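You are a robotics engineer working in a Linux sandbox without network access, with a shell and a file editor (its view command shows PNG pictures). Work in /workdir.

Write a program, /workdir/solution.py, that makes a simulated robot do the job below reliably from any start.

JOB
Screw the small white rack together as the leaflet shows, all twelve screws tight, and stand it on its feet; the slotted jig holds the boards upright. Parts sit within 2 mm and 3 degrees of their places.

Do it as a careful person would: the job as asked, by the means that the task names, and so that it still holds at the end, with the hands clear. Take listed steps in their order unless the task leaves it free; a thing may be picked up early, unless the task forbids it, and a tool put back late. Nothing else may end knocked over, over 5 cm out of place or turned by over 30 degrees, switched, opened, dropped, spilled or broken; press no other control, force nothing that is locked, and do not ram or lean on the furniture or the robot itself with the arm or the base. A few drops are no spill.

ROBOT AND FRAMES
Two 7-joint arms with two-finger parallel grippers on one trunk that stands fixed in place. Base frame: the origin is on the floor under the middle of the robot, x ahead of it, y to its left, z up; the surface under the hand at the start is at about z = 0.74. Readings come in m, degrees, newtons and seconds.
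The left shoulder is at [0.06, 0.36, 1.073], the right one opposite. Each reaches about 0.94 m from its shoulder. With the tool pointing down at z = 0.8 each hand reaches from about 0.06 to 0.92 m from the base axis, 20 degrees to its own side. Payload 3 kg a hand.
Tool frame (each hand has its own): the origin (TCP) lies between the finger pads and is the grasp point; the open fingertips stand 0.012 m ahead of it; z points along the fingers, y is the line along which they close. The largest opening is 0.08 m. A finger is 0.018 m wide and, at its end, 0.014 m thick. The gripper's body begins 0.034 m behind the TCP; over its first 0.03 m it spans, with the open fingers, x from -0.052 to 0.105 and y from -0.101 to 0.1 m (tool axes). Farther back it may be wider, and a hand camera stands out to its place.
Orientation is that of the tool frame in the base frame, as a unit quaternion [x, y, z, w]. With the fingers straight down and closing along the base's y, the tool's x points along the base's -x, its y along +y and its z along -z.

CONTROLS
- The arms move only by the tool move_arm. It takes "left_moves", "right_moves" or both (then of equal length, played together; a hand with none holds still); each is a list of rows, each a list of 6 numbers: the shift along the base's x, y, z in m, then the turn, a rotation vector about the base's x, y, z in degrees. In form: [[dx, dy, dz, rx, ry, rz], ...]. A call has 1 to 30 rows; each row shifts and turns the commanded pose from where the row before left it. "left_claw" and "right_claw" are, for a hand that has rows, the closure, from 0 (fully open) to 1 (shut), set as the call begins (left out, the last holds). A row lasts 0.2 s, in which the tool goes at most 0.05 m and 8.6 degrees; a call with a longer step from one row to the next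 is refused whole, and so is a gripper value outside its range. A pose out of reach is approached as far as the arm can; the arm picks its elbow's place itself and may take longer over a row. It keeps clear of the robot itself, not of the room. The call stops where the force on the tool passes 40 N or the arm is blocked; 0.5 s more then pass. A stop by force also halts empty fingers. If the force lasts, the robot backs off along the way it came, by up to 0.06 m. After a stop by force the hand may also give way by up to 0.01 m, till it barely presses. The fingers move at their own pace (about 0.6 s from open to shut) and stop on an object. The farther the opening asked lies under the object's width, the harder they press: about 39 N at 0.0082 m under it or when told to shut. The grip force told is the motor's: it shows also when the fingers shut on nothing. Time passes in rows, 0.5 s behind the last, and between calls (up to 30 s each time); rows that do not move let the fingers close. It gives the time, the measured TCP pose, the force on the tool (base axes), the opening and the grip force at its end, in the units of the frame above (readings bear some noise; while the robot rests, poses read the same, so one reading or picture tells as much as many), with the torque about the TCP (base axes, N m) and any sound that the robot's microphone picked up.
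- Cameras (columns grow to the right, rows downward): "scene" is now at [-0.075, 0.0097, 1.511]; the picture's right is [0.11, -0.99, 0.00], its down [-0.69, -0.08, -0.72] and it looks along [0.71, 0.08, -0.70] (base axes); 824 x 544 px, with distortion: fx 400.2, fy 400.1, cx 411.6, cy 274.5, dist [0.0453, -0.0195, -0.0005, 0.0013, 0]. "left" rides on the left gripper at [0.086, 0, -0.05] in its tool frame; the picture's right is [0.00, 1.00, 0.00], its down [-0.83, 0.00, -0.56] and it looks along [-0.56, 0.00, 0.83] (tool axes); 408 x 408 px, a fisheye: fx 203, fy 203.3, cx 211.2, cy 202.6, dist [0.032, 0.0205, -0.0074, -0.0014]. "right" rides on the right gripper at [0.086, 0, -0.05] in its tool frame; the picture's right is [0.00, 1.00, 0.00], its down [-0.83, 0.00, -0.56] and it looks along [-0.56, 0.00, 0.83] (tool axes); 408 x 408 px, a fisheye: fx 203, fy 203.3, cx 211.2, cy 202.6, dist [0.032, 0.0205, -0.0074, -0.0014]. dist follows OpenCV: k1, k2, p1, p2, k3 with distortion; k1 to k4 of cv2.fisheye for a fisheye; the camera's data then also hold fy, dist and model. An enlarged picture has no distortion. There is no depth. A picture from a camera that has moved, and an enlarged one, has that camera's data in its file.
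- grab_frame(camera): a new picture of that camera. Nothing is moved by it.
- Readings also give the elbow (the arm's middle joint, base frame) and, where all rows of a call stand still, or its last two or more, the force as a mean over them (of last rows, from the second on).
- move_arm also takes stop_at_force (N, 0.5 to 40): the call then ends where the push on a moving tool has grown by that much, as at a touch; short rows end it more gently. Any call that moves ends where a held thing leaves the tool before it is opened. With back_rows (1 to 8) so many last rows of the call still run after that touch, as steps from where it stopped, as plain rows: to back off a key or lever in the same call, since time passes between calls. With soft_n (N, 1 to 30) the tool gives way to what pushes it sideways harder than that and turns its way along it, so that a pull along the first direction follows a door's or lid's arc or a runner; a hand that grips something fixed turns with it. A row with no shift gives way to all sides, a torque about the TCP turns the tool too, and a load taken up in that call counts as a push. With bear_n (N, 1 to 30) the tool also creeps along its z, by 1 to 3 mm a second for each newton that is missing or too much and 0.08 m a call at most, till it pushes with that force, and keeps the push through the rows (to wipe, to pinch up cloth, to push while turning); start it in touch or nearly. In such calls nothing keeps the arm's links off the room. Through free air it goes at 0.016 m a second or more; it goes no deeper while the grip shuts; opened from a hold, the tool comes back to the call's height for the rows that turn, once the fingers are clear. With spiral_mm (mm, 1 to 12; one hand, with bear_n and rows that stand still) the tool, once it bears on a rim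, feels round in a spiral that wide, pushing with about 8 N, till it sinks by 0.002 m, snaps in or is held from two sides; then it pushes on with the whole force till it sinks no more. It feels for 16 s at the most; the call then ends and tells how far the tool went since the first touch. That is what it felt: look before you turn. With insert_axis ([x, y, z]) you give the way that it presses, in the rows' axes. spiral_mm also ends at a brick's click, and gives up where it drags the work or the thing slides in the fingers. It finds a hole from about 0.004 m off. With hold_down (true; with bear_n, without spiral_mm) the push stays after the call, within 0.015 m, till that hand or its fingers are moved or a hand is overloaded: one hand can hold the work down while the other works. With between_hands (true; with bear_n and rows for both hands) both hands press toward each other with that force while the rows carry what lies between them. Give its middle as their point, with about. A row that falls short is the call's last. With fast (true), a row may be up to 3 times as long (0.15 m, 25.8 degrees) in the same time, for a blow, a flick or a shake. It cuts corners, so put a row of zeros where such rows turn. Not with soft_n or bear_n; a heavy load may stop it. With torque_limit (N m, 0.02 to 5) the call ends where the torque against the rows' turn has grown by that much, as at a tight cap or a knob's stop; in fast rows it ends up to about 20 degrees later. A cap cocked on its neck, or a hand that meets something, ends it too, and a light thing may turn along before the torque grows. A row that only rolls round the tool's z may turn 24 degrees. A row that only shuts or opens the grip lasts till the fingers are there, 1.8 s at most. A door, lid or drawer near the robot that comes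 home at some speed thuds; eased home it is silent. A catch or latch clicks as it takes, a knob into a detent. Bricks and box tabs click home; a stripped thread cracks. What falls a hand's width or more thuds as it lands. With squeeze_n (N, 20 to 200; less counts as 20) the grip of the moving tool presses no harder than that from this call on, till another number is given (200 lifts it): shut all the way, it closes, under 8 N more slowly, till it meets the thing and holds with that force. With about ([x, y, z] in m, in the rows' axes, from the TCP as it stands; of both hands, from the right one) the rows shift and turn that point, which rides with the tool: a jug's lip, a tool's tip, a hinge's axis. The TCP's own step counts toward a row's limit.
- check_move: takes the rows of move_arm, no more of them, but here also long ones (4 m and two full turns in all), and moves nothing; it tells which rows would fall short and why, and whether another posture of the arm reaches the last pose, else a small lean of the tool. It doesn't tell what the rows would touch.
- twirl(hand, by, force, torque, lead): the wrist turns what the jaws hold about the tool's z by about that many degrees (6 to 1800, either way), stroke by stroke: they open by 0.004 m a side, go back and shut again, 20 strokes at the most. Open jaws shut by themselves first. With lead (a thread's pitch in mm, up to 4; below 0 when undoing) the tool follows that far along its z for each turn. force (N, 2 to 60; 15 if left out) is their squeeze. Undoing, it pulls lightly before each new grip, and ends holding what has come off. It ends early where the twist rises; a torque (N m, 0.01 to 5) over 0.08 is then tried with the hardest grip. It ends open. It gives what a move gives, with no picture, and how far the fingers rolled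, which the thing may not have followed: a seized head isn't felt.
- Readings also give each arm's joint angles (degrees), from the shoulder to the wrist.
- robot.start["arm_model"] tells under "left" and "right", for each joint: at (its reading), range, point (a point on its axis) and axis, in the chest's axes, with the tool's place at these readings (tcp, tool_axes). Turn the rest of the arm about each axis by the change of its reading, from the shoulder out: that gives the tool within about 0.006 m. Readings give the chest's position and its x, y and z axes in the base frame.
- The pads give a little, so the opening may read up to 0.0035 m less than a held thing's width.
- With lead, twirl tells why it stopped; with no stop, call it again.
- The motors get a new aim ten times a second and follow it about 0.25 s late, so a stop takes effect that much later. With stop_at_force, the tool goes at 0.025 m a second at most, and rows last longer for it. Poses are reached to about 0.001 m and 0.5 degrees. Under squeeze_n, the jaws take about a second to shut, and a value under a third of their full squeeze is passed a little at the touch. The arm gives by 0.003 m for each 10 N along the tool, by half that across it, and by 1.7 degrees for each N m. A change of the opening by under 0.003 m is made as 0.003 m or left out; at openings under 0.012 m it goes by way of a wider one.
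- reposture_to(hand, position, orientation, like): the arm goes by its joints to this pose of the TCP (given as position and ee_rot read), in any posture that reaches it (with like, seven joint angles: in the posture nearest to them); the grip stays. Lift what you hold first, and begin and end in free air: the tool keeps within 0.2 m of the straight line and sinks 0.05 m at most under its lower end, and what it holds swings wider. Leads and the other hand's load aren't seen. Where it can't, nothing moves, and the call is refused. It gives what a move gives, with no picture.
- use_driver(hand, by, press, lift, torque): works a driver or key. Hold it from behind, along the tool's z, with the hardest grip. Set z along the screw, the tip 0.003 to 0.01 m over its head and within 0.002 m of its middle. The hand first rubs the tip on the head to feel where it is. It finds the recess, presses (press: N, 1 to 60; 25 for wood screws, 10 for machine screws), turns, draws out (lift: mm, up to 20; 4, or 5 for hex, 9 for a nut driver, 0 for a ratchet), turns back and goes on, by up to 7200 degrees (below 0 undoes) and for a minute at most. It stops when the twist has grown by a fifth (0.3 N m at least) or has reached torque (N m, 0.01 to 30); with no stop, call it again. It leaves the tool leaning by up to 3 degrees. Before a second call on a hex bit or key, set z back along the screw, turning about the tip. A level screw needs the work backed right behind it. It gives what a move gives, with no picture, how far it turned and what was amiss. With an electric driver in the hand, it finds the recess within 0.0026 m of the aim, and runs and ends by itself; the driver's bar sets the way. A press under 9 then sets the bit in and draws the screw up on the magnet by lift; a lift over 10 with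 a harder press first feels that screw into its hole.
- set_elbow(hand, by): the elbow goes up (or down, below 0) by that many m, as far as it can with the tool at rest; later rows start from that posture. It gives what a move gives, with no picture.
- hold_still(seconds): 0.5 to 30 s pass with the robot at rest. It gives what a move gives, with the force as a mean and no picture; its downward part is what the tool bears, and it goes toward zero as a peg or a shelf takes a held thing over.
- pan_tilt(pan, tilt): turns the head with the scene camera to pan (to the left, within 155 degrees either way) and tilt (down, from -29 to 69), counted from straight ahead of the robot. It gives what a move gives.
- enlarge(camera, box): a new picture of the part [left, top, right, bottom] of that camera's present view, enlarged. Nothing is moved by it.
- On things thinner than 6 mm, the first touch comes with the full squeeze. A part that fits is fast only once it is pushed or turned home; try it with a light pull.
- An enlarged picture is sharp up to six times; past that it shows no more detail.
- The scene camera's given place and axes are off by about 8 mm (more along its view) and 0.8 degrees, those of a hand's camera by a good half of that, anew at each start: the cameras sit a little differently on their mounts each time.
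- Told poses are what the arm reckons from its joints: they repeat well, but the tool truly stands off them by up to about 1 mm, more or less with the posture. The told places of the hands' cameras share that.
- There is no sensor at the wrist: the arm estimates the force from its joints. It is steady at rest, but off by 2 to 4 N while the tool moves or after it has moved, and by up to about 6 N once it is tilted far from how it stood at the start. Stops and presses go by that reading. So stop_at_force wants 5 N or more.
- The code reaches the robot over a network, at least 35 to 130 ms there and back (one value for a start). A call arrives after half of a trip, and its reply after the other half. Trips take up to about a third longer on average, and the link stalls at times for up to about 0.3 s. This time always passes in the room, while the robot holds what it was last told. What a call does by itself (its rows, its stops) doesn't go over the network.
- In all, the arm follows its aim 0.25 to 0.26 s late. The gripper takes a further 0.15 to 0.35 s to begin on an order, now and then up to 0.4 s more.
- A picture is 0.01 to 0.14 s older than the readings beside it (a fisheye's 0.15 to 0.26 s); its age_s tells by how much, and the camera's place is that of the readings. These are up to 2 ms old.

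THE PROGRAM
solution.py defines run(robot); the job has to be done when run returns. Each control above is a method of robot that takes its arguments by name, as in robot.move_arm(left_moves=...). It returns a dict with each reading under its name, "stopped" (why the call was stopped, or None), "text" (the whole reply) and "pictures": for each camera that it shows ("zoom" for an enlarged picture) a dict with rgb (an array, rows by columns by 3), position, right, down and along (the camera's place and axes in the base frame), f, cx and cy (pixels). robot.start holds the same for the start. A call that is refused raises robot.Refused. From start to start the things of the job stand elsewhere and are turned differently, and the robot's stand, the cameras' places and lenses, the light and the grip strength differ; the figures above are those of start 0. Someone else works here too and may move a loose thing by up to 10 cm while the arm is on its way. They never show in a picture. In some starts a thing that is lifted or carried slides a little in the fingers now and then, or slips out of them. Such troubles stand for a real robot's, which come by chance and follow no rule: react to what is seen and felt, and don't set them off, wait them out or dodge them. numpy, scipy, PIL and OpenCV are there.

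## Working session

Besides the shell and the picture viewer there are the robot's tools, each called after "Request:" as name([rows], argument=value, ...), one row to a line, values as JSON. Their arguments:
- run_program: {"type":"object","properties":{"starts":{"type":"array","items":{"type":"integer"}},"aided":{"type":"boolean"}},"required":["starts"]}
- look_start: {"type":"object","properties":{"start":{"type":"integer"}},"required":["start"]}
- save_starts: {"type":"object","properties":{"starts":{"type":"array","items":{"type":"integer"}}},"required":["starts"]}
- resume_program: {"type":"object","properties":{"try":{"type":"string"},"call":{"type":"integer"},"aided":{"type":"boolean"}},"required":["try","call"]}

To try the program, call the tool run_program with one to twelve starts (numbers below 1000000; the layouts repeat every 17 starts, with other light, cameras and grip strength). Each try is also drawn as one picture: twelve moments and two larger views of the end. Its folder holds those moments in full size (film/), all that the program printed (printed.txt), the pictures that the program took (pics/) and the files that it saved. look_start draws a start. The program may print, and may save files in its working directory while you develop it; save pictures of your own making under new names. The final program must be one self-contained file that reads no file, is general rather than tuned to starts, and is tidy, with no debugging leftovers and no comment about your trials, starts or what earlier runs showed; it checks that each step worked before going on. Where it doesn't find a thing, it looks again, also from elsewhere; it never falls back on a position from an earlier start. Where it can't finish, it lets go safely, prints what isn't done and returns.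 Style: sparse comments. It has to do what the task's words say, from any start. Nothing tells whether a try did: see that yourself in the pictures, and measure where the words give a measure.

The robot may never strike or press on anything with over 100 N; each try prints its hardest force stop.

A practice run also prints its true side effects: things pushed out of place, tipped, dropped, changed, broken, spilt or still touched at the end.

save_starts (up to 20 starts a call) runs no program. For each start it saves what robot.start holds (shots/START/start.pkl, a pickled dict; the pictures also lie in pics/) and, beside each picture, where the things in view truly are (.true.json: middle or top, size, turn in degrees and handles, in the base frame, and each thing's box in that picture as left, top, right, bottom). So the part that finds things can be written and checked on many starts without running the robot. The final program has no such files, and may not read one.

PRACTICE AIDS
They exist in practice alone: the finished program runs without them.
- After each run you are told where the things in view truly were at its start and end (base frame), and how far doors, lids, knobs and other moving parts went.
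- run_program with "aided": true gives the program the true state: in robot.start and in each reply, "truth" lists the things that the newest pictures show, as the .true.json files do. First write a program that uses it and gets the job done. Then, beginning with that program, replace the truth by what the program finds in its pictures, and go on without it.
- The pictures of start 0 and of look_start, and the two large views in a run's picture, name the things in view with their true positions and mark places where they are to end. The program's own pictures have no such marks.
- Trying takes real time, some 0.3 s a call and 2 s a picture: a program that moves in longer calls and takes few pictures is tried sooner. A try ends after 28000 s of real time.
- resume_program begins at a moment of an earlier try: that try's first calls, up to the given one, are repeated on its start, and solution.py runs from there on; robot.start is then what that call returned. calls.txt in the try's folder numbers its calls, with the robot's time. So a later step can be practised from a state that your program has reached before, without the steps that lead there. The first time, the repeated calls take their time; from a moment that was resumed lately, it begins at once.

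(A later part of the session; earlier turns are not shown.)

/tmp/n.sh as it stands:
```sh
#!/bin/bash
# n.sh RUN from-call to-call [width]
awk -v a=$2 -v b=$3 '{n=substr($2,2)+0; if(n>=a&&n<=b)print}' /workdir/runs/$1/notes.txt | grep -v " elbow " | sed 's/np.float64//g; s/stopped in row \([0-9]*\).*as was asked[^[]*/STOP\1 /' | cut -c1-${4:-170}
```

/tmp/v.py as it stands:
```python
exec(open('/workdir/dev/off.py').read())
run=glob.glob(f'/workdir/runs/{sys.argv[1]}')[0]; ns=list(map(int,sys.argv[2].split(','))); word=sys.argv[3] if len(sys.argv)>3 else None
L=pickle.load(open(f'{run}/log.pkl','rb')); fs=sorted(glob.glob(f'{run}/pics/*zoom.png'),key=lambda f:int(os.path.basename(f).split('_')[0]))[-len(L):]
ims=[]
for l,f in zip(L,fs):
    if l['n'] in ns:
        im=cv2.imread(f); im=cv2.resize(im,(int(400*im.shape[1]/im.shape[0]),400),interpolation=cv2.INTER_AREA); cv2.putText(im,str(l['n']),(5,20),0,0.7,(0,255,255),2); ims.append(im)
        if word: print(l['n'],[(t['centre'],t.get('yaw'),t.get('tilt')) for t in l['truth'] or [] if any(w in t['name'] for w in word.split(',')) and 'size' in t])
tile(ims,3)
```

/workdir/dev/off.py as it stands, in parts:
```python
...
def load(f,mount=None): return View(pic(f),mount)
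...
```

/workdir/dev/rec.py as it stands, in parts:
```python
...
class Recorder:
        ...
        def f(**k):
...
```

```bash
cd /workdir; cat > /tmp/m1.py <<'E'
import re,glob,sys,numpy as np,pickle
np.set_printoptions(precision=1,suppress=True,linewidth=200)
for run in sorted(glob.glob('runs/05[01]_*')):
    L=pickle.load(open(run+'/log.pkl','rb')); out=''
    def rel(n):
        for l in L:
            if l['n']>=n-2 and l['truth']:
                F=[t for t in l['truth'] if 'ladder' in t['name'] and 'size' in t and t['centre'][2]>0.9]
                B=[t for t in l['truth'] if t['name']=='small shelf board' and 'size' in t]
                if F and len(B)==3:
                    B=sorted((t['centre'] for t in B),key=lambda c:c[1]); c=np.mean(B,0); f=F[0]
                    return (np.array(f['centre'])-c)[0]*1e3
                return np.nan
    for line in open(run+'/notes.txt'):
        w=line.split()
        if ' aim ' in line:
            v=[float(x) for x in re.findall(r'-?\d+\.?\d*(?:e-?\d+)?',line.split('aim')[1].replace('float64',''))]
            out+=f"\n {run[5:]} aim n{v[1]:.0f} s{v[0]:.1f} {np.array(v[2:4])} {v[5]:.1f}deg:"
        if ' misses ' in line:
            m=np.array(line.split('[')[1].split(']')[0].split(),float).reshape(6,2)
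            out+=f"  miss {m.mean(0)} rot {(m[4:,0].mean()-m[:2,0].mean())/2:.1f}"
    print(out,end='')
E
python3 /tmp/m1.py
```

```text
 050_start51 aim n5 s1.0 [ 0.1 -0.7] 0.1deg:
 050_start51 aim n5 s0.8 [ 0.2 -0.6] 0.1deg:  miss [-0.9 -0.3] rot -0.1
 050_start51 aim n6 s0.8 [-1.   0.4] 0.3deg:  miss [0.4 0.2] rot -1.1  miss [ 0.3 -0.3] rot 0.1
 050_start52 aim n5 s1.0 [-0.5  0.3] 0.0deg:  miss [-0.1  0.5] rot 0.3
 050_start52 aim n5 s1.0 [ 0.2 -0.3] 0.0deg:
 050_start52 aim n5 s1.0 [0.2 0.2] 0.0deg:  miss [ 0.4 -0.1] rot -0.3
 050_start53 aim n6 s1.0 [0.4 0.4] -0.1deg:  miss [-0.   0.6] rot 0.1
 050_start53 aim n6 s1.0 [0.7 0.2] -0.2deg:  miss [-0.1 -0.2] rot 0.3
 050_start55 aim n5 s1.0 [-0.   0.7] -0.1deg:  miss [-0.2  0.9] rot -0.6  miss [-0.1  0.4] rot -0.0
 050_start55 aim n6 s1.0 [0.1 0.8] -0.2deg:  miss [-0.5  0.4] rot 0.3
 050_start57 aim n5 s0.8 [ 0.6 -0.6] -0.1deg:  miss [-1.2 -0.5] rot 0.1  miss [-0.5  0.4] rot 0.4
 050_start57 aim n5 s1.0 [ 0.5 -0.8] 0.0deg:  miss [-1.1  0.4] rot 0.3  miss [-0.9  0.2] rot -0.4  miss [-0.8  0.4] rot 0.6
 050_start58 aim n3 s0.7 [-2.1  0.6] 1.4deg:  miss [1.8 1.8] rot 2.0  miss [1.3 0.2] rot 3.0  miss [1.7 0.4] rot 2.4
 050_start58 aim n5 s1.0 [-0.5  0.1] -0.0deg:  miss [0.6 0.7] rot 0.3  miss [0.8 1.2] rot -0.3  miss [0.5 0.9] rot 0.7
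 050_start59 aim n6 s0.9 [-0.7 -0.1] 0.1deg:  miss [0.2 0.8] rot 0.2
 050_start60 aim n5 s0.8 [-0.7 -1. ] 0.1deg:  miss [-0.7 -0.1] rot 0.6  miss [-0.5 -0.3] rot -0.2
 050_start60 aim n5 s0.7 [ 0.  -1.4] 0.2deg:  miss [-1.1 -0.3] rot -0.7  miss [-0.6  0. ] rot -0.7  miss [-0.7  0.2] rot -0.8
 050_start65 aim n5 s1.0 [ 0.7 -0.4] -0.0deg:  miss [ 0.1 -0.1] rot -0.4
 050_start65 aim n5 s1.0 [ 0. -0.] 0.1deg:  miss [ 0.3 -0. ] rot -0.5
 051_start68 aim n4 s1.0 [0.3 0.1] 0.0deg:
 051_start68 aim n4 s0.9 [-2.1  0.9] 1.3deg:  miss [ 1.9 -0.4] rot 2.0  miss [ 2.6 -0.7] rot 2.9  miss [ 2.9 -0.8] rot 2.9
 051_start68 aim n3 s1.0 [0.7 0.1] -0.2deg:  miss [-0.9 -0.1] rot -0.2
 051_start69 aim n5 s1.0 [-0.4  0.3] 0.1deg:  miss [0.3 0.8] rot 0.0
 051_start69 aim n2 s1.0 [-0.9 -0.6] -0.2deg:  miss [-0.7 -0.9] rot 1.0  miss [-0.4  1. ] rot 0.4  miss [ 0.4 -0.2] rot 0.4
 051_start70 aim n6 s1.0 [-0.4 -0.1] 0.1deg:  miss [ 0. -0.] rot 0.6
 051_start70 aim n5 s0.8 [-0.7 -0.9] -0.3deg:  miss [-0.2  0.1] rot 1.1  miss [0.1 0.5] rot 1.2  miss [-0.8  0.3] rot 1.2
 051_start71 aim n4 s1.0 [-0.4 -0.3] 0.0deg:  miss [0.8 0.1] rot -0.2
 051_start71 aim n3 s1.0 [-0.5  0. ] 0.2deg:  miss [ 0.5 -0.2] rot -0.4
 051_start72 aim n4 s1.0 [-0.5  0.1] -0.3deg:  miss [0.7 0.1] rot -0.4  miss [-0.5  0.6] rot -0.1
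 051_start72 aim n4 s1.0 [-0.7 -1. ] -0.2deg:  miss [-0.2  0. ] rot 0.4
 051_start73 aim n4 s0.9 [-3.7  0.6] 1.5deg:  miss [ 2.6 -0.8] rot 3.6  miss [ 3.4 -0.3] rot 2.0  miss [ 3.4 -0.4] rot 3.0
 051_start73 aim n2 s1.0 [2.8 0.1] 0.5deg:  miss [-1.2 -2. ] rot -0.5  miss [-2.5  0.1] rot -0.6  miss [-2.9  0.2] rot -0.7
 051_start74 aim n3 s0.6 [-1.9  0.7] 1.2deg:  miss [ 2.6 -1.2] rot 2.2  miss [ 2.3 -0.8] rot 1.9  miss [ 1.3 -0.3] rot 1.8
 051_start74 aim n2 s1.0 [ 1.1 -2.2] 2.6deg:  miss [-1.6  0.4] rot -4.8  miss [-1.4  1.3] rot -4.2  miss [-1.   0.9] rot -4.2
 051_start75 aim n4 s1.0 [ 0.8 -1. ] 0.2deg:  miss [-0.6  0. ] rot 0.0
 051_start75 aim n3 s1.0 [-1.2 -0.6] 0.2deg:  miss [-0.8 -0.4] rot -0.4  miss [-1.   0.3] rot -0.5  miss [-0.4  0.2] rot -0.5
 051_start76 aim n3 s1.0 [-0.1 -0. ] -0.4deg:  miss [0.2 0.8] rot -0.7  miss [-0.3 -0.1] rot -0.7
 051_start76 aim n1 s1.0 [-1.8  0.6] 0.1deg:  miss [ 0.3 -0.7] rot -0.4  miss [1.1 0.4] rot -0.3  miss [ 0.3 -0.7] rot 0.6
 051_start77 aim n3 s1.0 [-0.4 -0. ] 0.1deg:  miss [-3.4  0.5] rot -0.1  miss [-0.3 -0.6] rot 0.7  miss [ 0.8 -0.1] rot -0.1
 051_start77 aim n3 s1.0 [ 0.  -1.5] -0.2deg:  miss [-0.3  0.8] rot 0.2
 051_start78 aim n3 s0.8 [-0.3 -0. ] 0.2deg:  miss [0.  0.7] rot 0.8  miss [-1.  1.] rot 0.9  miss [-0.   0.7] rot 0.8
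 051_start78 aim n3 s0.8 [-0.5 -0.5] -0.5deg:  miss [0.1 0.2] rot 0.5
 051_start79 aim n3 s0.8 [ 0.4 -0.1] 0.1deg:  miss [-0.6  0.2] rot 0.6
 051_start79 aim n3 s1.0 [ 0.5 -1.1] 0.3deg:
 051_start79 aim n3 s1.0 [ 0.2 -0.8] 0.3deg:  miss [ 0.9 -0.4] rot -1.2  miss [-0.5 -0.4] rot -0.9  miss [ 0.8 -0.3] rot -1.1
```

```bash
cd /workdir; /tmp/n.sh 051_start76 1252 1400 150 | grep -v " bit \|holder"; python3 /tmp/v.py 051_start76 1279,1281,1286,1327,1331,1340,1345,1356,1358,1368,1380,1382 "ladder"
```

```text
1819.2 #1276 stud 0 [-2.0056  0.3393  0.    ] [-1.1649 -0.9392 15.2702]
1825.8 #1282 seat [ 0.2704 -0.4836 -1.865 ] [ 0.1  0.2 -0.8]
1833.3 #1288 pressed [ 0.4141  2.3739 13.5617] [ 0.7 -0.2  9.4]
1842.0 #1295 pressed [-3.4245  1.6903 -2.6683] [0.1 1.6 6.9]
1849.2 #1297 run -3.042827114068558 [-1.3 -2.2 27.3] [0.2, 0.26, 0.15]
1856.6 #1304 stud 0 [-1.6457  2.7634  0.    ] [ 0.1268  0.0484 -0.3898]
1867.2 #1314 stud 1 [-0.1995  0.541   0.    ] [ 1.8284  1.5498 14.544 ]
1872.7 #1319 seat [-0.4609  0.593  -1.6453] [-0.2 -0.5  0.8]
1880.2 #1325 pressed [ 0.5484  0.1876 13.3044] [ 0.7 -0.8  9. ]
1886.3 #1329 pressed [ 0.0416  0.8284 13.6083] [ 1.1 -0.1  8.7]
1895.0 #1336 pressed [ 0.4334  0.5355 13.5243] [-0.2 -0.4  8.9]
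1903.8 #1343 pressed [ 0.1204  3.5152 13.2172] [0.4 0.  9.5]
1911.3 #1349 pressed [ 0.1511 -0.8259 -0.1477] [ 0.8 -1.   7.7]
1918.5 #1351 run -1.2106761659452792 [ 0.8 -2.2 24. ] [-0.05, -0.1, 0.1]
1925.2 #1358 stud 1 [-1.2118  3.3685  0.    ] [ 0.108  -0.0428 -0.3011]
1925.2 #1358 the screw does not go home; trying again
1936.5 #1368 stud 1 [0.47   1.8338 0.    ] [ 0.1089 -0.0393 -0.2827]
1943.7 #1374 seat [-0.3974  1.6587 -2.3045] [0.1 0.2 2.7]
1946.7 #1376 run -2.8329110950381375 [ 1.6 -1.3 25.1] [-0.08, -0.33, 0.24]
1952.1 #1382 the hole is not where it was; trying again
1954.0 #1386 edges second frame 62 0.24 [0.6132 0.0136 0.9383] [ -0.    -0.   -90.76]
1956.2 #1388 edges second frame 64 0.18 [ 0.5765 -0.0109  0.9383] [ -0.    -0.   -97.54]
1956.2 #1388 edges second frame 41 0.11 [0.5493 0.0864 0.9383] [  0.    0.  -86.4]
1956.2 #1388 edges second frame 32 0.08 [ 0.5654 -0.1085  0.9383] [ -0.    -0.   -94.76]
1958.3 #1392 edges second frame 57 0.21 [ 0.5758 -0.0098  0.9383] [ -0.    -0.   -99.44]
1960.4 #1396 edges second frame 34 0.13 [0.5484 0.0859 0.9383] [  0.     0.   -86.68]
1965.2 #1400 edges second frame 107 0.18 [0.5531 0.0085 0.9383] [ -0.    -0.   -99.76]
1965.2 #1400 edges second frame 96 0.19 [ 0.5355 -0.0896  0.9383] [ -0.    -0.   -99.65]
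1965.2 #1400 edges second frame 119 0.21 [0.558  0.0753 0.9383] [  0.     0.   -60.25]
1286 [([0.611, -0.011, 0.747], -90.0, 180), ([0.615, -0.007, 0.931], -92.0, 0)]
1327 [([0.611, -0.012, 0.747], -90.0, 180), ([0.614, -0.005, 0.931], -93.0, 0)]
1331 [([0.611, -0.012, 0.747], -90.0, 180), ([0.611, -0.005, 0.931], -94.0, 0)]
1340 [([0.611, -0.012, 0.747], -90.0, 180), ([0.612, -0.004, 0.931], -94.0, 0)]
1345 [([0.611, -0.012, 0.747], -90.0, 180), ([0.612, -0.001, 0.931], -94.0, 0)]
1356 []
1358 []
1368 [([0.611, -0.012, 0.747], -90.0, 180), ([0.612, -0.001, 0.931], -94.0, 0)]
1380 [([0.617, -0.019, 0.747], -98.0, 180), ([0.557, 0.104, 0.823], -143.0, 62)]
1382 [([0.617, -0.019, 0.747], -98.0, 180), ([0.557, 0.104, 0.823], -143.0, 62)]
```

View /tmp/a.png

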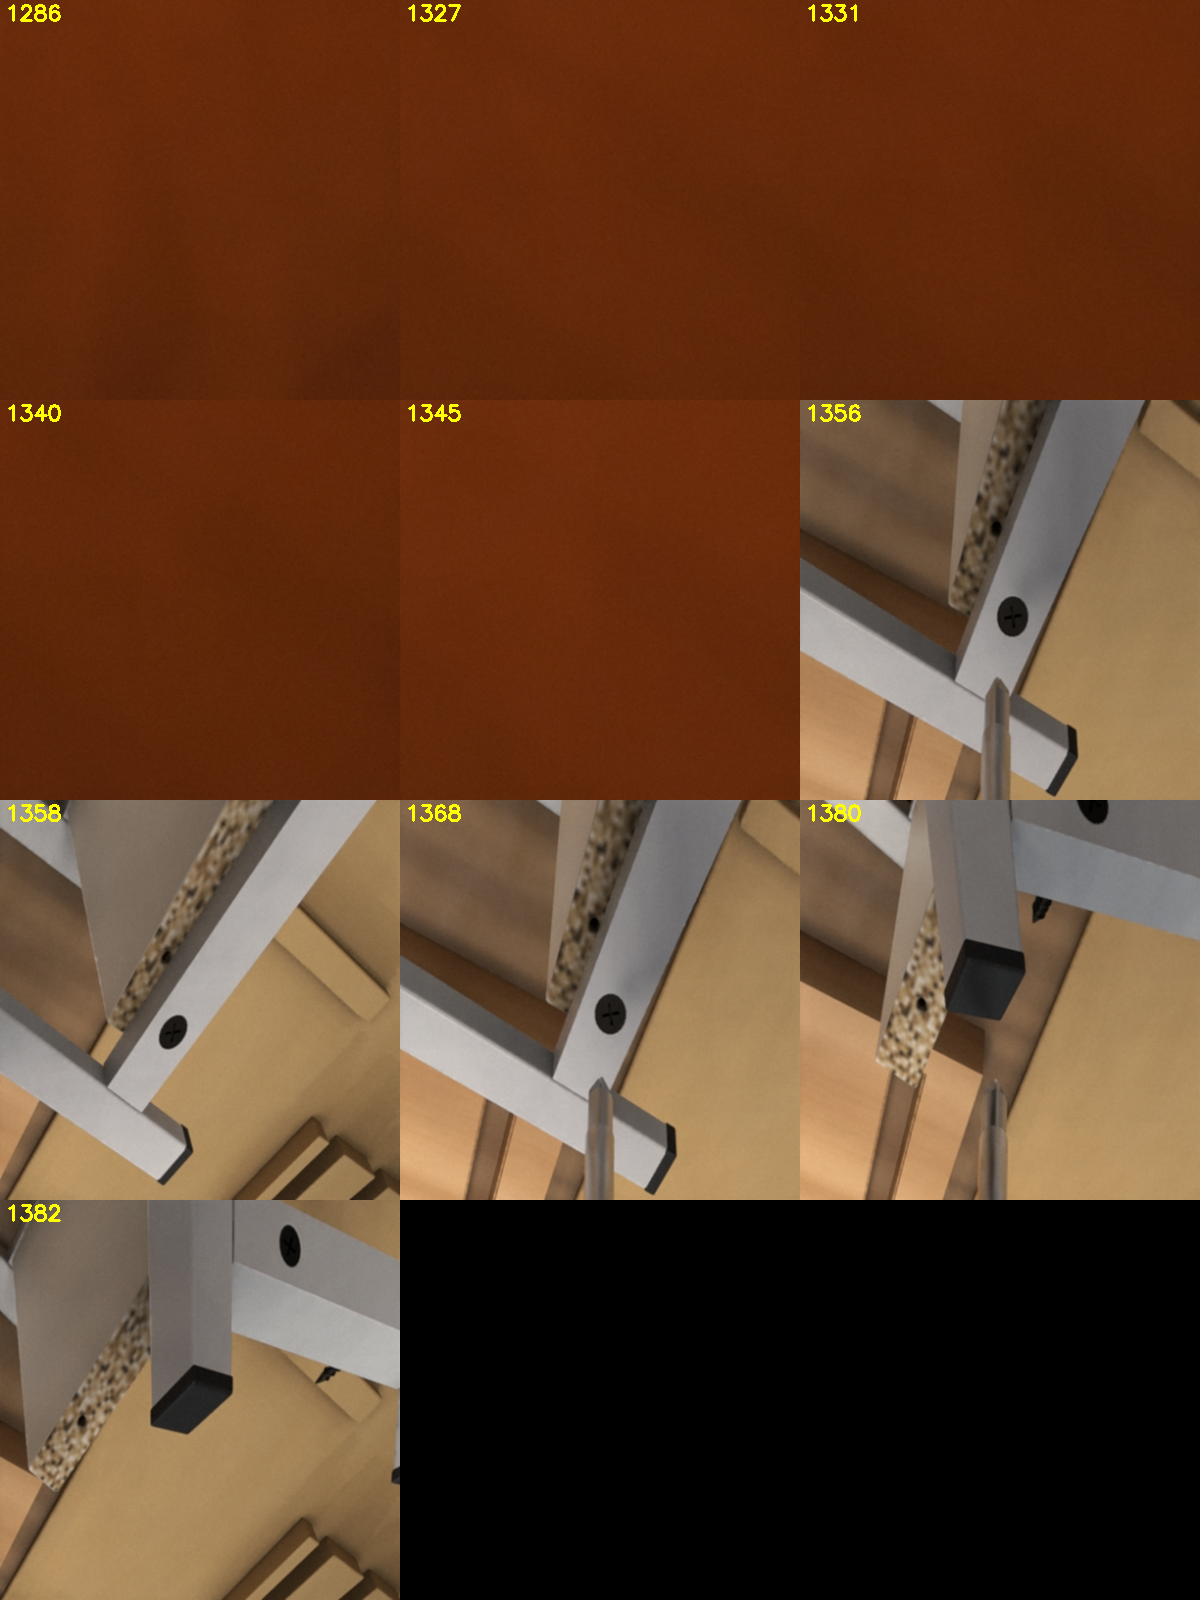

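```bash
cd /workdir; wc -l src/*.py; cat src/h_parts.py
```

```text
   207 src/a_geometry.py
   255 src/b_arm.py
    56 src/c_view.py
   125 src/d_shapes.py
   195 src/e_find.py
   113 src/e_screws.py
   221 src/f_bench.py
   161 src/g_stock.py
   248 src/h_parts.py
   104 src/h_tool.py
   543 src/i_screws.py
   184 src/j_driving.py
   157 src/k_rack.py
  2569 total


# ---------------------------------------------------------------- frames, jig and boards

def frame_grips():
    """Tool poses on a lying frame with the width they meet, the best first."""
    places = [(0, 0, 90, 0.016), (0.04, 0.0555, 0, THICK), (0.04, -0.0555, 0, THICK)]
    for (u, v, yaw, width), tilt, side, roll in itertools.product(places, (10, 25, 35), (0, 180), (0, 180)):
        R = attitude(yaw + side, tilt, roll)
        yield Pose((u, v, reach_down(R) - 0.0105), R), width


BOARD_GRIP = Pose((-0.01, 0, BOARD_WIDTH / 2 - 0.013), attitude(0, 10))
UPRIGHT = spin(Y * 90) @ spin(X * 180)
CORNER = np.array([BOARD_LENGTH / 2, 0, BOARD_WIDTH / 2])
BOARD_SIDES = Shape('board', BOARD.solid, edges=BOARD.edges[BOARD.edges[:, :2, 0].max(1) > 0])
DOWN = dict(insert_axis=[0, 0, -1], feel=True)


def slot_offset(view, rim, pitch=0.0001):
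    """How far to the side of its expected place on the rim a slot shows."""
    tones = view.plan(grid(rim, (0.0025, 0.015), pitch)).mean(axis=(1, 2))
    steps = np.gradient(cv2.GaussianBlur(tones[None], (0, 0), 2.5)[0])
    width = round(SLOT_RIM / pitch)
    match = np.sqrt(np.maximum(-steps[:-width], 0) * np.maximum(steps[width:], 0))
    return (match.argmax() - (len(match) - 1) / 2) * pitch if match.max() > 0.015 else 0.0


def board_slide(view, board, pitch=0.0002):
    """How far along a held board its bare upper end shows from its expected place; 0 where that is unclear."""
    tones = view.plan(grid(board @ Pose(CORNER * [-1, 0, 1]), (0.02, 0.004), pitch)).mean(0)
    steps = np.convolve(tones[:, 0] - tones[:, 2], np.repeat([-0.1, 0.1], 10), 'valid')[:-20]
    end = steps.argmax()
    return (end + 9.5) * pitch - 0.02 if steps[end] > 0.12 and np.ptp(tones[end + 15:].mean(1)) < 0.3 else 0.0


class Joiner(Workshop):
    """Handles the frames, the jig and the boards."""

    def choose(self, arm, thing, grips, goals):
        """A grip that serves both where the thing is and at one of the goals."""
        boxes = self.others(thing)
        for sway, (grip, width), goal in itertools.product((0.035, 0.015, 0), grips, goals):
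            if all(self.room(arm, [pose @ grip + Z * 0.04, pose @ grip], boxes, width + 0.014, sway=sway) > 0.001
                   for pose in (thing.pose, goal)):
                return grip, width, goal
        raise Trouble(f'no grip on the {thing.shape.name} is within reach')

    def grasp(self, arm, thing, grip, width, hover=0.04, free=LEVEL):
        """Hover over the grip, look once more, go down and shut the fingers."""
        self.travel(arm, thing.pose @ grip + Z * hover, width=width + 0.014, rest=2)
        before = thing.pose
        if not self.fit(thing, self.glance(arm, thing), free) or before.apart(thing.pose)[0] > 0.01:
            raise Trouble(f'the {thing.shape.name} is not where it was')
        goal = thing.pose @ grip
        arm.move(goal + Z * 0.014, step=0.02)
        arm.move(goal, step=0.005, stop_at_force=12)
        arm.take(thing, width)

    def set_down(self, arm, goal, width, hover=0.03):
        tool = arm.carrying(goal)
        self.travel(arm, tool + Z * hover)
        arm.move(tool + Z * 0.008, step=0.015)
        arm.move(tool - Z * 0.002, step=0.003, feel=True, stop_at_force=8)
        arm.release(width)
        arm.back_off(Z * 0.04)

    def inspect_frame(self, frame):
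        """Measure a frame and see which way its round corner lies."""
        self.sight(self.left, frame, FROM_ABOVE, FREE)
        self.take_stance(self.left, frame.pose.p - X * 0.12 * abs(frame.pose.R[0, 0]), FROM_ABOVE)
        ends = [self.left.look(frame.pose(rectangle((u - 0.05, u + 0.05), (-0.08, 0.08))[:, 0])) for u in (-0.145, 0.145)]
        frame.shape, frame.pose = identify_frame(ends, frame.pose)

    def clear_work_place(self):
        """Lay the first frame on the second."""
        arm, (first, second) = self.left, self.frames
        if not arm.held:
            for frame in (second, first):
                self.inspect_frame(frame)
            if first.shape is second.shape:
                raise Trouble('the frames do not look like a pair')
            goals = [second.pose @ Pose((0.02, 0, THICK), spin(Z * turn)) @ Pose(-X * 0.02) for turn in (0, 180)]
            grip, width, self.pile = self.choose(arm, first, frame_grips(), goals)
            self.grasp(arm, first, grip, width)
        arm.move(arm.aim + Z * 0.03, step=0.015)
        self.set_down(arm, self.pile, arm.width + 0.014)
        self.park(arm)

    def drag_jig(self, goal):
        """Drag the jig with the open fingertips on its top."""
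        arm, jig = self.left, self.jig
        for tilt, back, yaw in ((15, 0.01, 0), (22, 0.01, 0), (30, 0.01, 0), (30, 0.025, -15), (38, 0.035, -20)):
            R = attitude(yaw, tilt)
            grip = Pose((-back, 0, reach_down(R)), R)
            poses = [jig.pose @ grip + Z * 0.025, jig.pose @ grip, *(jig.pose @ grip).toward(goal @ grip, 0.03, 5)]
            if self.room(arm, poses, self.others(jig), OPEN) > 0.002:
                break
        else:
            raise Trouble('the jig is out of reach')
        self.travel(arm, poses[0])
        arm.raise_elbow()
        arm.move(poses[1], step=0.008)
        arm.move(rest=4, bear_n=27, **DOWN)
        arm.move(poses[-1], step=0.008, turn=1.5, bear_n=27, **DOWN)
        arm.back_off(Z * 0.04)

    def fetch_jig(self):
        jig, goal = self.jig, self.work_place
        for attempt in range(7):
            self.sight(self.left, jig, FROM_ABOVE, FLAT, OPEN, moved=self.jig_home is not None)
            self.jig_home = self.jig_home or jig.pose
            distance, angle = jig.pose.apart(goal)
            if distance < 0.01 + 0.002 * attempt and angle < 4 + attempt:
                return self.park(self.left)
            # The arm gives and the fingers slip, so the hand goes a little farther than the jig is to.
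            beyond = -np.sign(jig.pose.yaw) * min(abs(jig.pose.yaw), 2 + attempt)
            self.drag_jig(goal.turned(spin(Z * beyond)) + unit(goal.p - jig.pose.p) * 0.006)
            jig.pose = goal
        raise Trouble('the jig does not slide')

    def in_slot(self, slot):
        return self.jig.pose @ Pose((0, slot * PITCH, BOARD_LENGTH / 2 - SLOT_DEPTH), UPRIGHT)

    def entering(self, slot, ahead, depth, lean=0):
        """The tool pose with the held board's near corner so far from its place in the slot's mouth."""
        seat, axes = self.in_slot(slot), self.jig.pose.R
        return self.left.carrying(Pose.holding(CORNER, seat(CORNER) + axes @ [ahead, 0, SLOT_DEPTH - depth],
                                               spin(-axes[:, 1] * lean) @ seat.R))

    def check_board(self, turns):
        """Measure how the board sits in the fingers, in which it may have turned; gives the view of its lower end."""
        arm, board = self.left, self.left.held
        views = [arm.look(board.pose(Boxes([span, (-0.012, 0.012), (0.04, 0.055)]).corners()))
                 for span in ((-0.09, -0.03), (0.03, 0.09))]
        tool = views[0].tool
        cover = self.others(board) + arm.hand(tool, load=False)
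        free = np.vstack([FREE[[1, 2, 5]], np.r_[np.cross(arm.grip.inverse().p, Y) * np.radians(0.5), Y * 0.5]])
        pose, *_ = max((refine(BOARD_SIDES, views, tool @ Pose(R=spin(Y * turn)) @ arm.grip, free, cover=cover)
                        for turn in turns), key=lambda fit: fit[2])
        pose, share, _ = refine(BOARD_SIDES, views, pose @ Pose(X * board_slide(views[0], pose)), free, cover=cover)
        self.note('board in hand', round(share, 2), (tool @ arm.grip).local(pose.p) * 1e3, spin_of((tool @ arm.grip).R.T @ pose.R))
        if share > 0.4:
            board.pose, arm.grip = pose, tool.inverse() @ pose
        return views[1]

    def lead_in(self, slot, aside):
        """Put the board's near corner in, swing the board upright along the slot's end and push; tells whether it is in."""
        arm, jig = self.left, self.jig
        view = self.check_board((0, 7, -7))
        window = jig.pose.local(view.hit(view.project(arm.held.pose(CORNER)), jig.pose.p))[0] - 0.0035
        offset = slot_offset(view, jig.pose @ Pose((window, slot * PITCH, 0)))
        self.note('slot', offset * 1e3, window)
        jig.pose += jig.pose.R[:, 1] * offset
        corner, before, start = arm.grip(CORNER), arm.grip, self.entering(slot, 0.006, -0.005, 8)
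        arm.settle(start + jig.pose.R[:, 1] * aside, corner, 3)
        trim = start.inverse() @ arm.aim
        for path, step, force in (([(0.006, 0.007, 8)], 0.002, 8), ([(-0.001, 0.007, 8), (-0.002, 0.007, 0)], 0.002, 10),
                                  ([(-0.001, 0.015, 0), (0, SLOT_DEPTH + 0.006, 0)], 0.003, 10)):
            if arm.move(*(self.entering(slot, *place) @ trim for place in path), step=step, turn=1.2, about=corner,
                        feel=True, stop_at_force=force):
                break
        short = arm.told.p[2] - self.entering(slot, 0, SLOT_DEPTH).p[2]
        self.note('short', short * 1e3, path, arm.force, arm.reading('wrist_torque'))
        if SLOT_DEPTH / 2 > short > 0.004:
            arm.move(rest=5, bear_n=18, **DOWN)
            short = arm.told.p[2] - self.entering(slot, 0, SLOT_DEPTH).p[2]
        if short < 0.007:
            self.check_board((0, 7, -7, 15, -15))
            self.note('turned', before.apart(arm.grip))
            if before.apart(arm.grip)[1] < 4:
                return True
        arm.back_off(Z * max(SLOT_DEPTH + 0.01 - short, 0.01), step=0.005)
        return False

    def insert_board(self, board, slot):
        arm = self.left
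        if arm.held:
            self.travel(arm, arm.aim + [-0.05, 0.15, 0.15])
            self.sight(self.right, self.jig, FROM_ABOVE, FLAT)
            self.park(self.right)
        else:
            self.sight(arm, self.jig, FROM_ABOVE, FLAT, OPEN)
            self.sight(arm, board, FROM_ABOVE, FLAT)
            self.grasp(arm, board, BOARD_GRIP, THICK, free=FLAT)
            arm.move(arm.aim + Z * 0.045, step=0.015)
        for aside in (0, 0, -0.0012, 0.0012):
            self.travel(arm, self.entering(slot, 0.006, -0.02, 8), margin=0.004)
            arm.move(self.entering(slot, 0.006, -0.01, 8), step=0.004, rest=2, stop_at_force=10)
            if self.lead_in(slot, aside):
                break
        else:
            raise Trouble('the board does not go into its slot')
        arm.release(0.034)
        arm.back_off(self.jig.pose.R @ [-0.05, 0, 0.01], step=0.02)
        board.pose = self.in_slot(slot)

    def stand_boards(self):
        for board, slot in zip(self.boards, (-1, 0, 1)):
            self.persist(self.insert_board, board, slot)
        self.shelves = Thing(SHELVES, self.jig.pose @ Pose.flat(0, 0, BOARD_LENGTH - SLOT_DEPTH, 90))
        self.things = [thing for thing in self.things if thing not in self.boards] + [self.shelves]

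    def find_holes(self, thing):
        """Where the six holes of the standing boards or of a frame on them are, seen from close above."""
        views = self.sight(self.left, thing, FROM_CLOSE, FLAT, OPEN)
        places = thing.pose(HOLES)
        for k, place in enumerate(places):
            pixel = find_hole(views[k // 2], Pose(place), thing.shape.radius, 0.002)
            if pixel is not None:
                places[k] = views[k // 2].hit(pixel, place)
        self.note('holes at', (thing.pose.local(places) - HOLES)[:, :2].ravel() * 1e3)
        return places

    def lay_frame(self, frame):
        """Lay the frame on the boards with its holes over their pilot holes."""
        arm, shelves = self.left, self.shelves
        if arm.held:
            self.set_down(arm, self.pile, arm.width + 0.014)
        pilots = self.find_holes(shelves)
        goal = shelves.pose + Z * THICK
        grip, width, _ = self.choose(arm, frame, frame_grips(), [goal])
        # The arm's small errors depend on its posture, so the boards are sighted from where the frame will be held.
        self.travel(arm, goal @ grip + Z * 0.01, rest=2)
        aim = refine(SHELVES, self.glance(arm, shelves), shelves.pose, FLAT, (0.004, 0.002), hole_marks)
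        self.note('aim', aim[1:], (aim[0].p - shelves.pose.p) * 1e3, aim[0].yaw - shelves.pose.yaw)
        aim = aim[0] + Z * THICK
        self.sight(arm, frame, FROM_ABOVE, FREE)
        self.pile = frame.pose
        for attempt in range(3):
            self.grasp(arm, frame, grip, width, free=FREE)
            if attempt:
                arm.move(arm.aim + Z * 0.004, step=0.004, rest=2)
            else:
                arm.move(arm.aim + Z * 0.03, step=0.015)
                self.travel(arm, arm.carrying(aim) + Z * 0.02, rest=2)
            self.check_grip(arm)
            arm.move(arm.carrying(aim) + Z * 0.003, step=0.008, rest=2)
            arm.settle(arm.carrying(aim) + Z * 0.003, arm.grip.p, 3)
            arm.move(arm.aim - Z * 0.003, step=0.002, rest=1)
            arm.release(width + 0.012)
            arm.back_off(Z * 0.03, step=0.01)
            frame.pose = goal
            self.misses = (pilots - self.find_holes(frame)) * [1, 1, 0]
            self.note('misses', self.misses[:, :2].ravel() * 1e3)
            if np.linalg.norm((goal(HOLES) - frame.pose(HOLES))[:, :2], axis=1).max() < 0.0011:
                break
        self.frame, self.loose, self.tight = frame, [], []
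```

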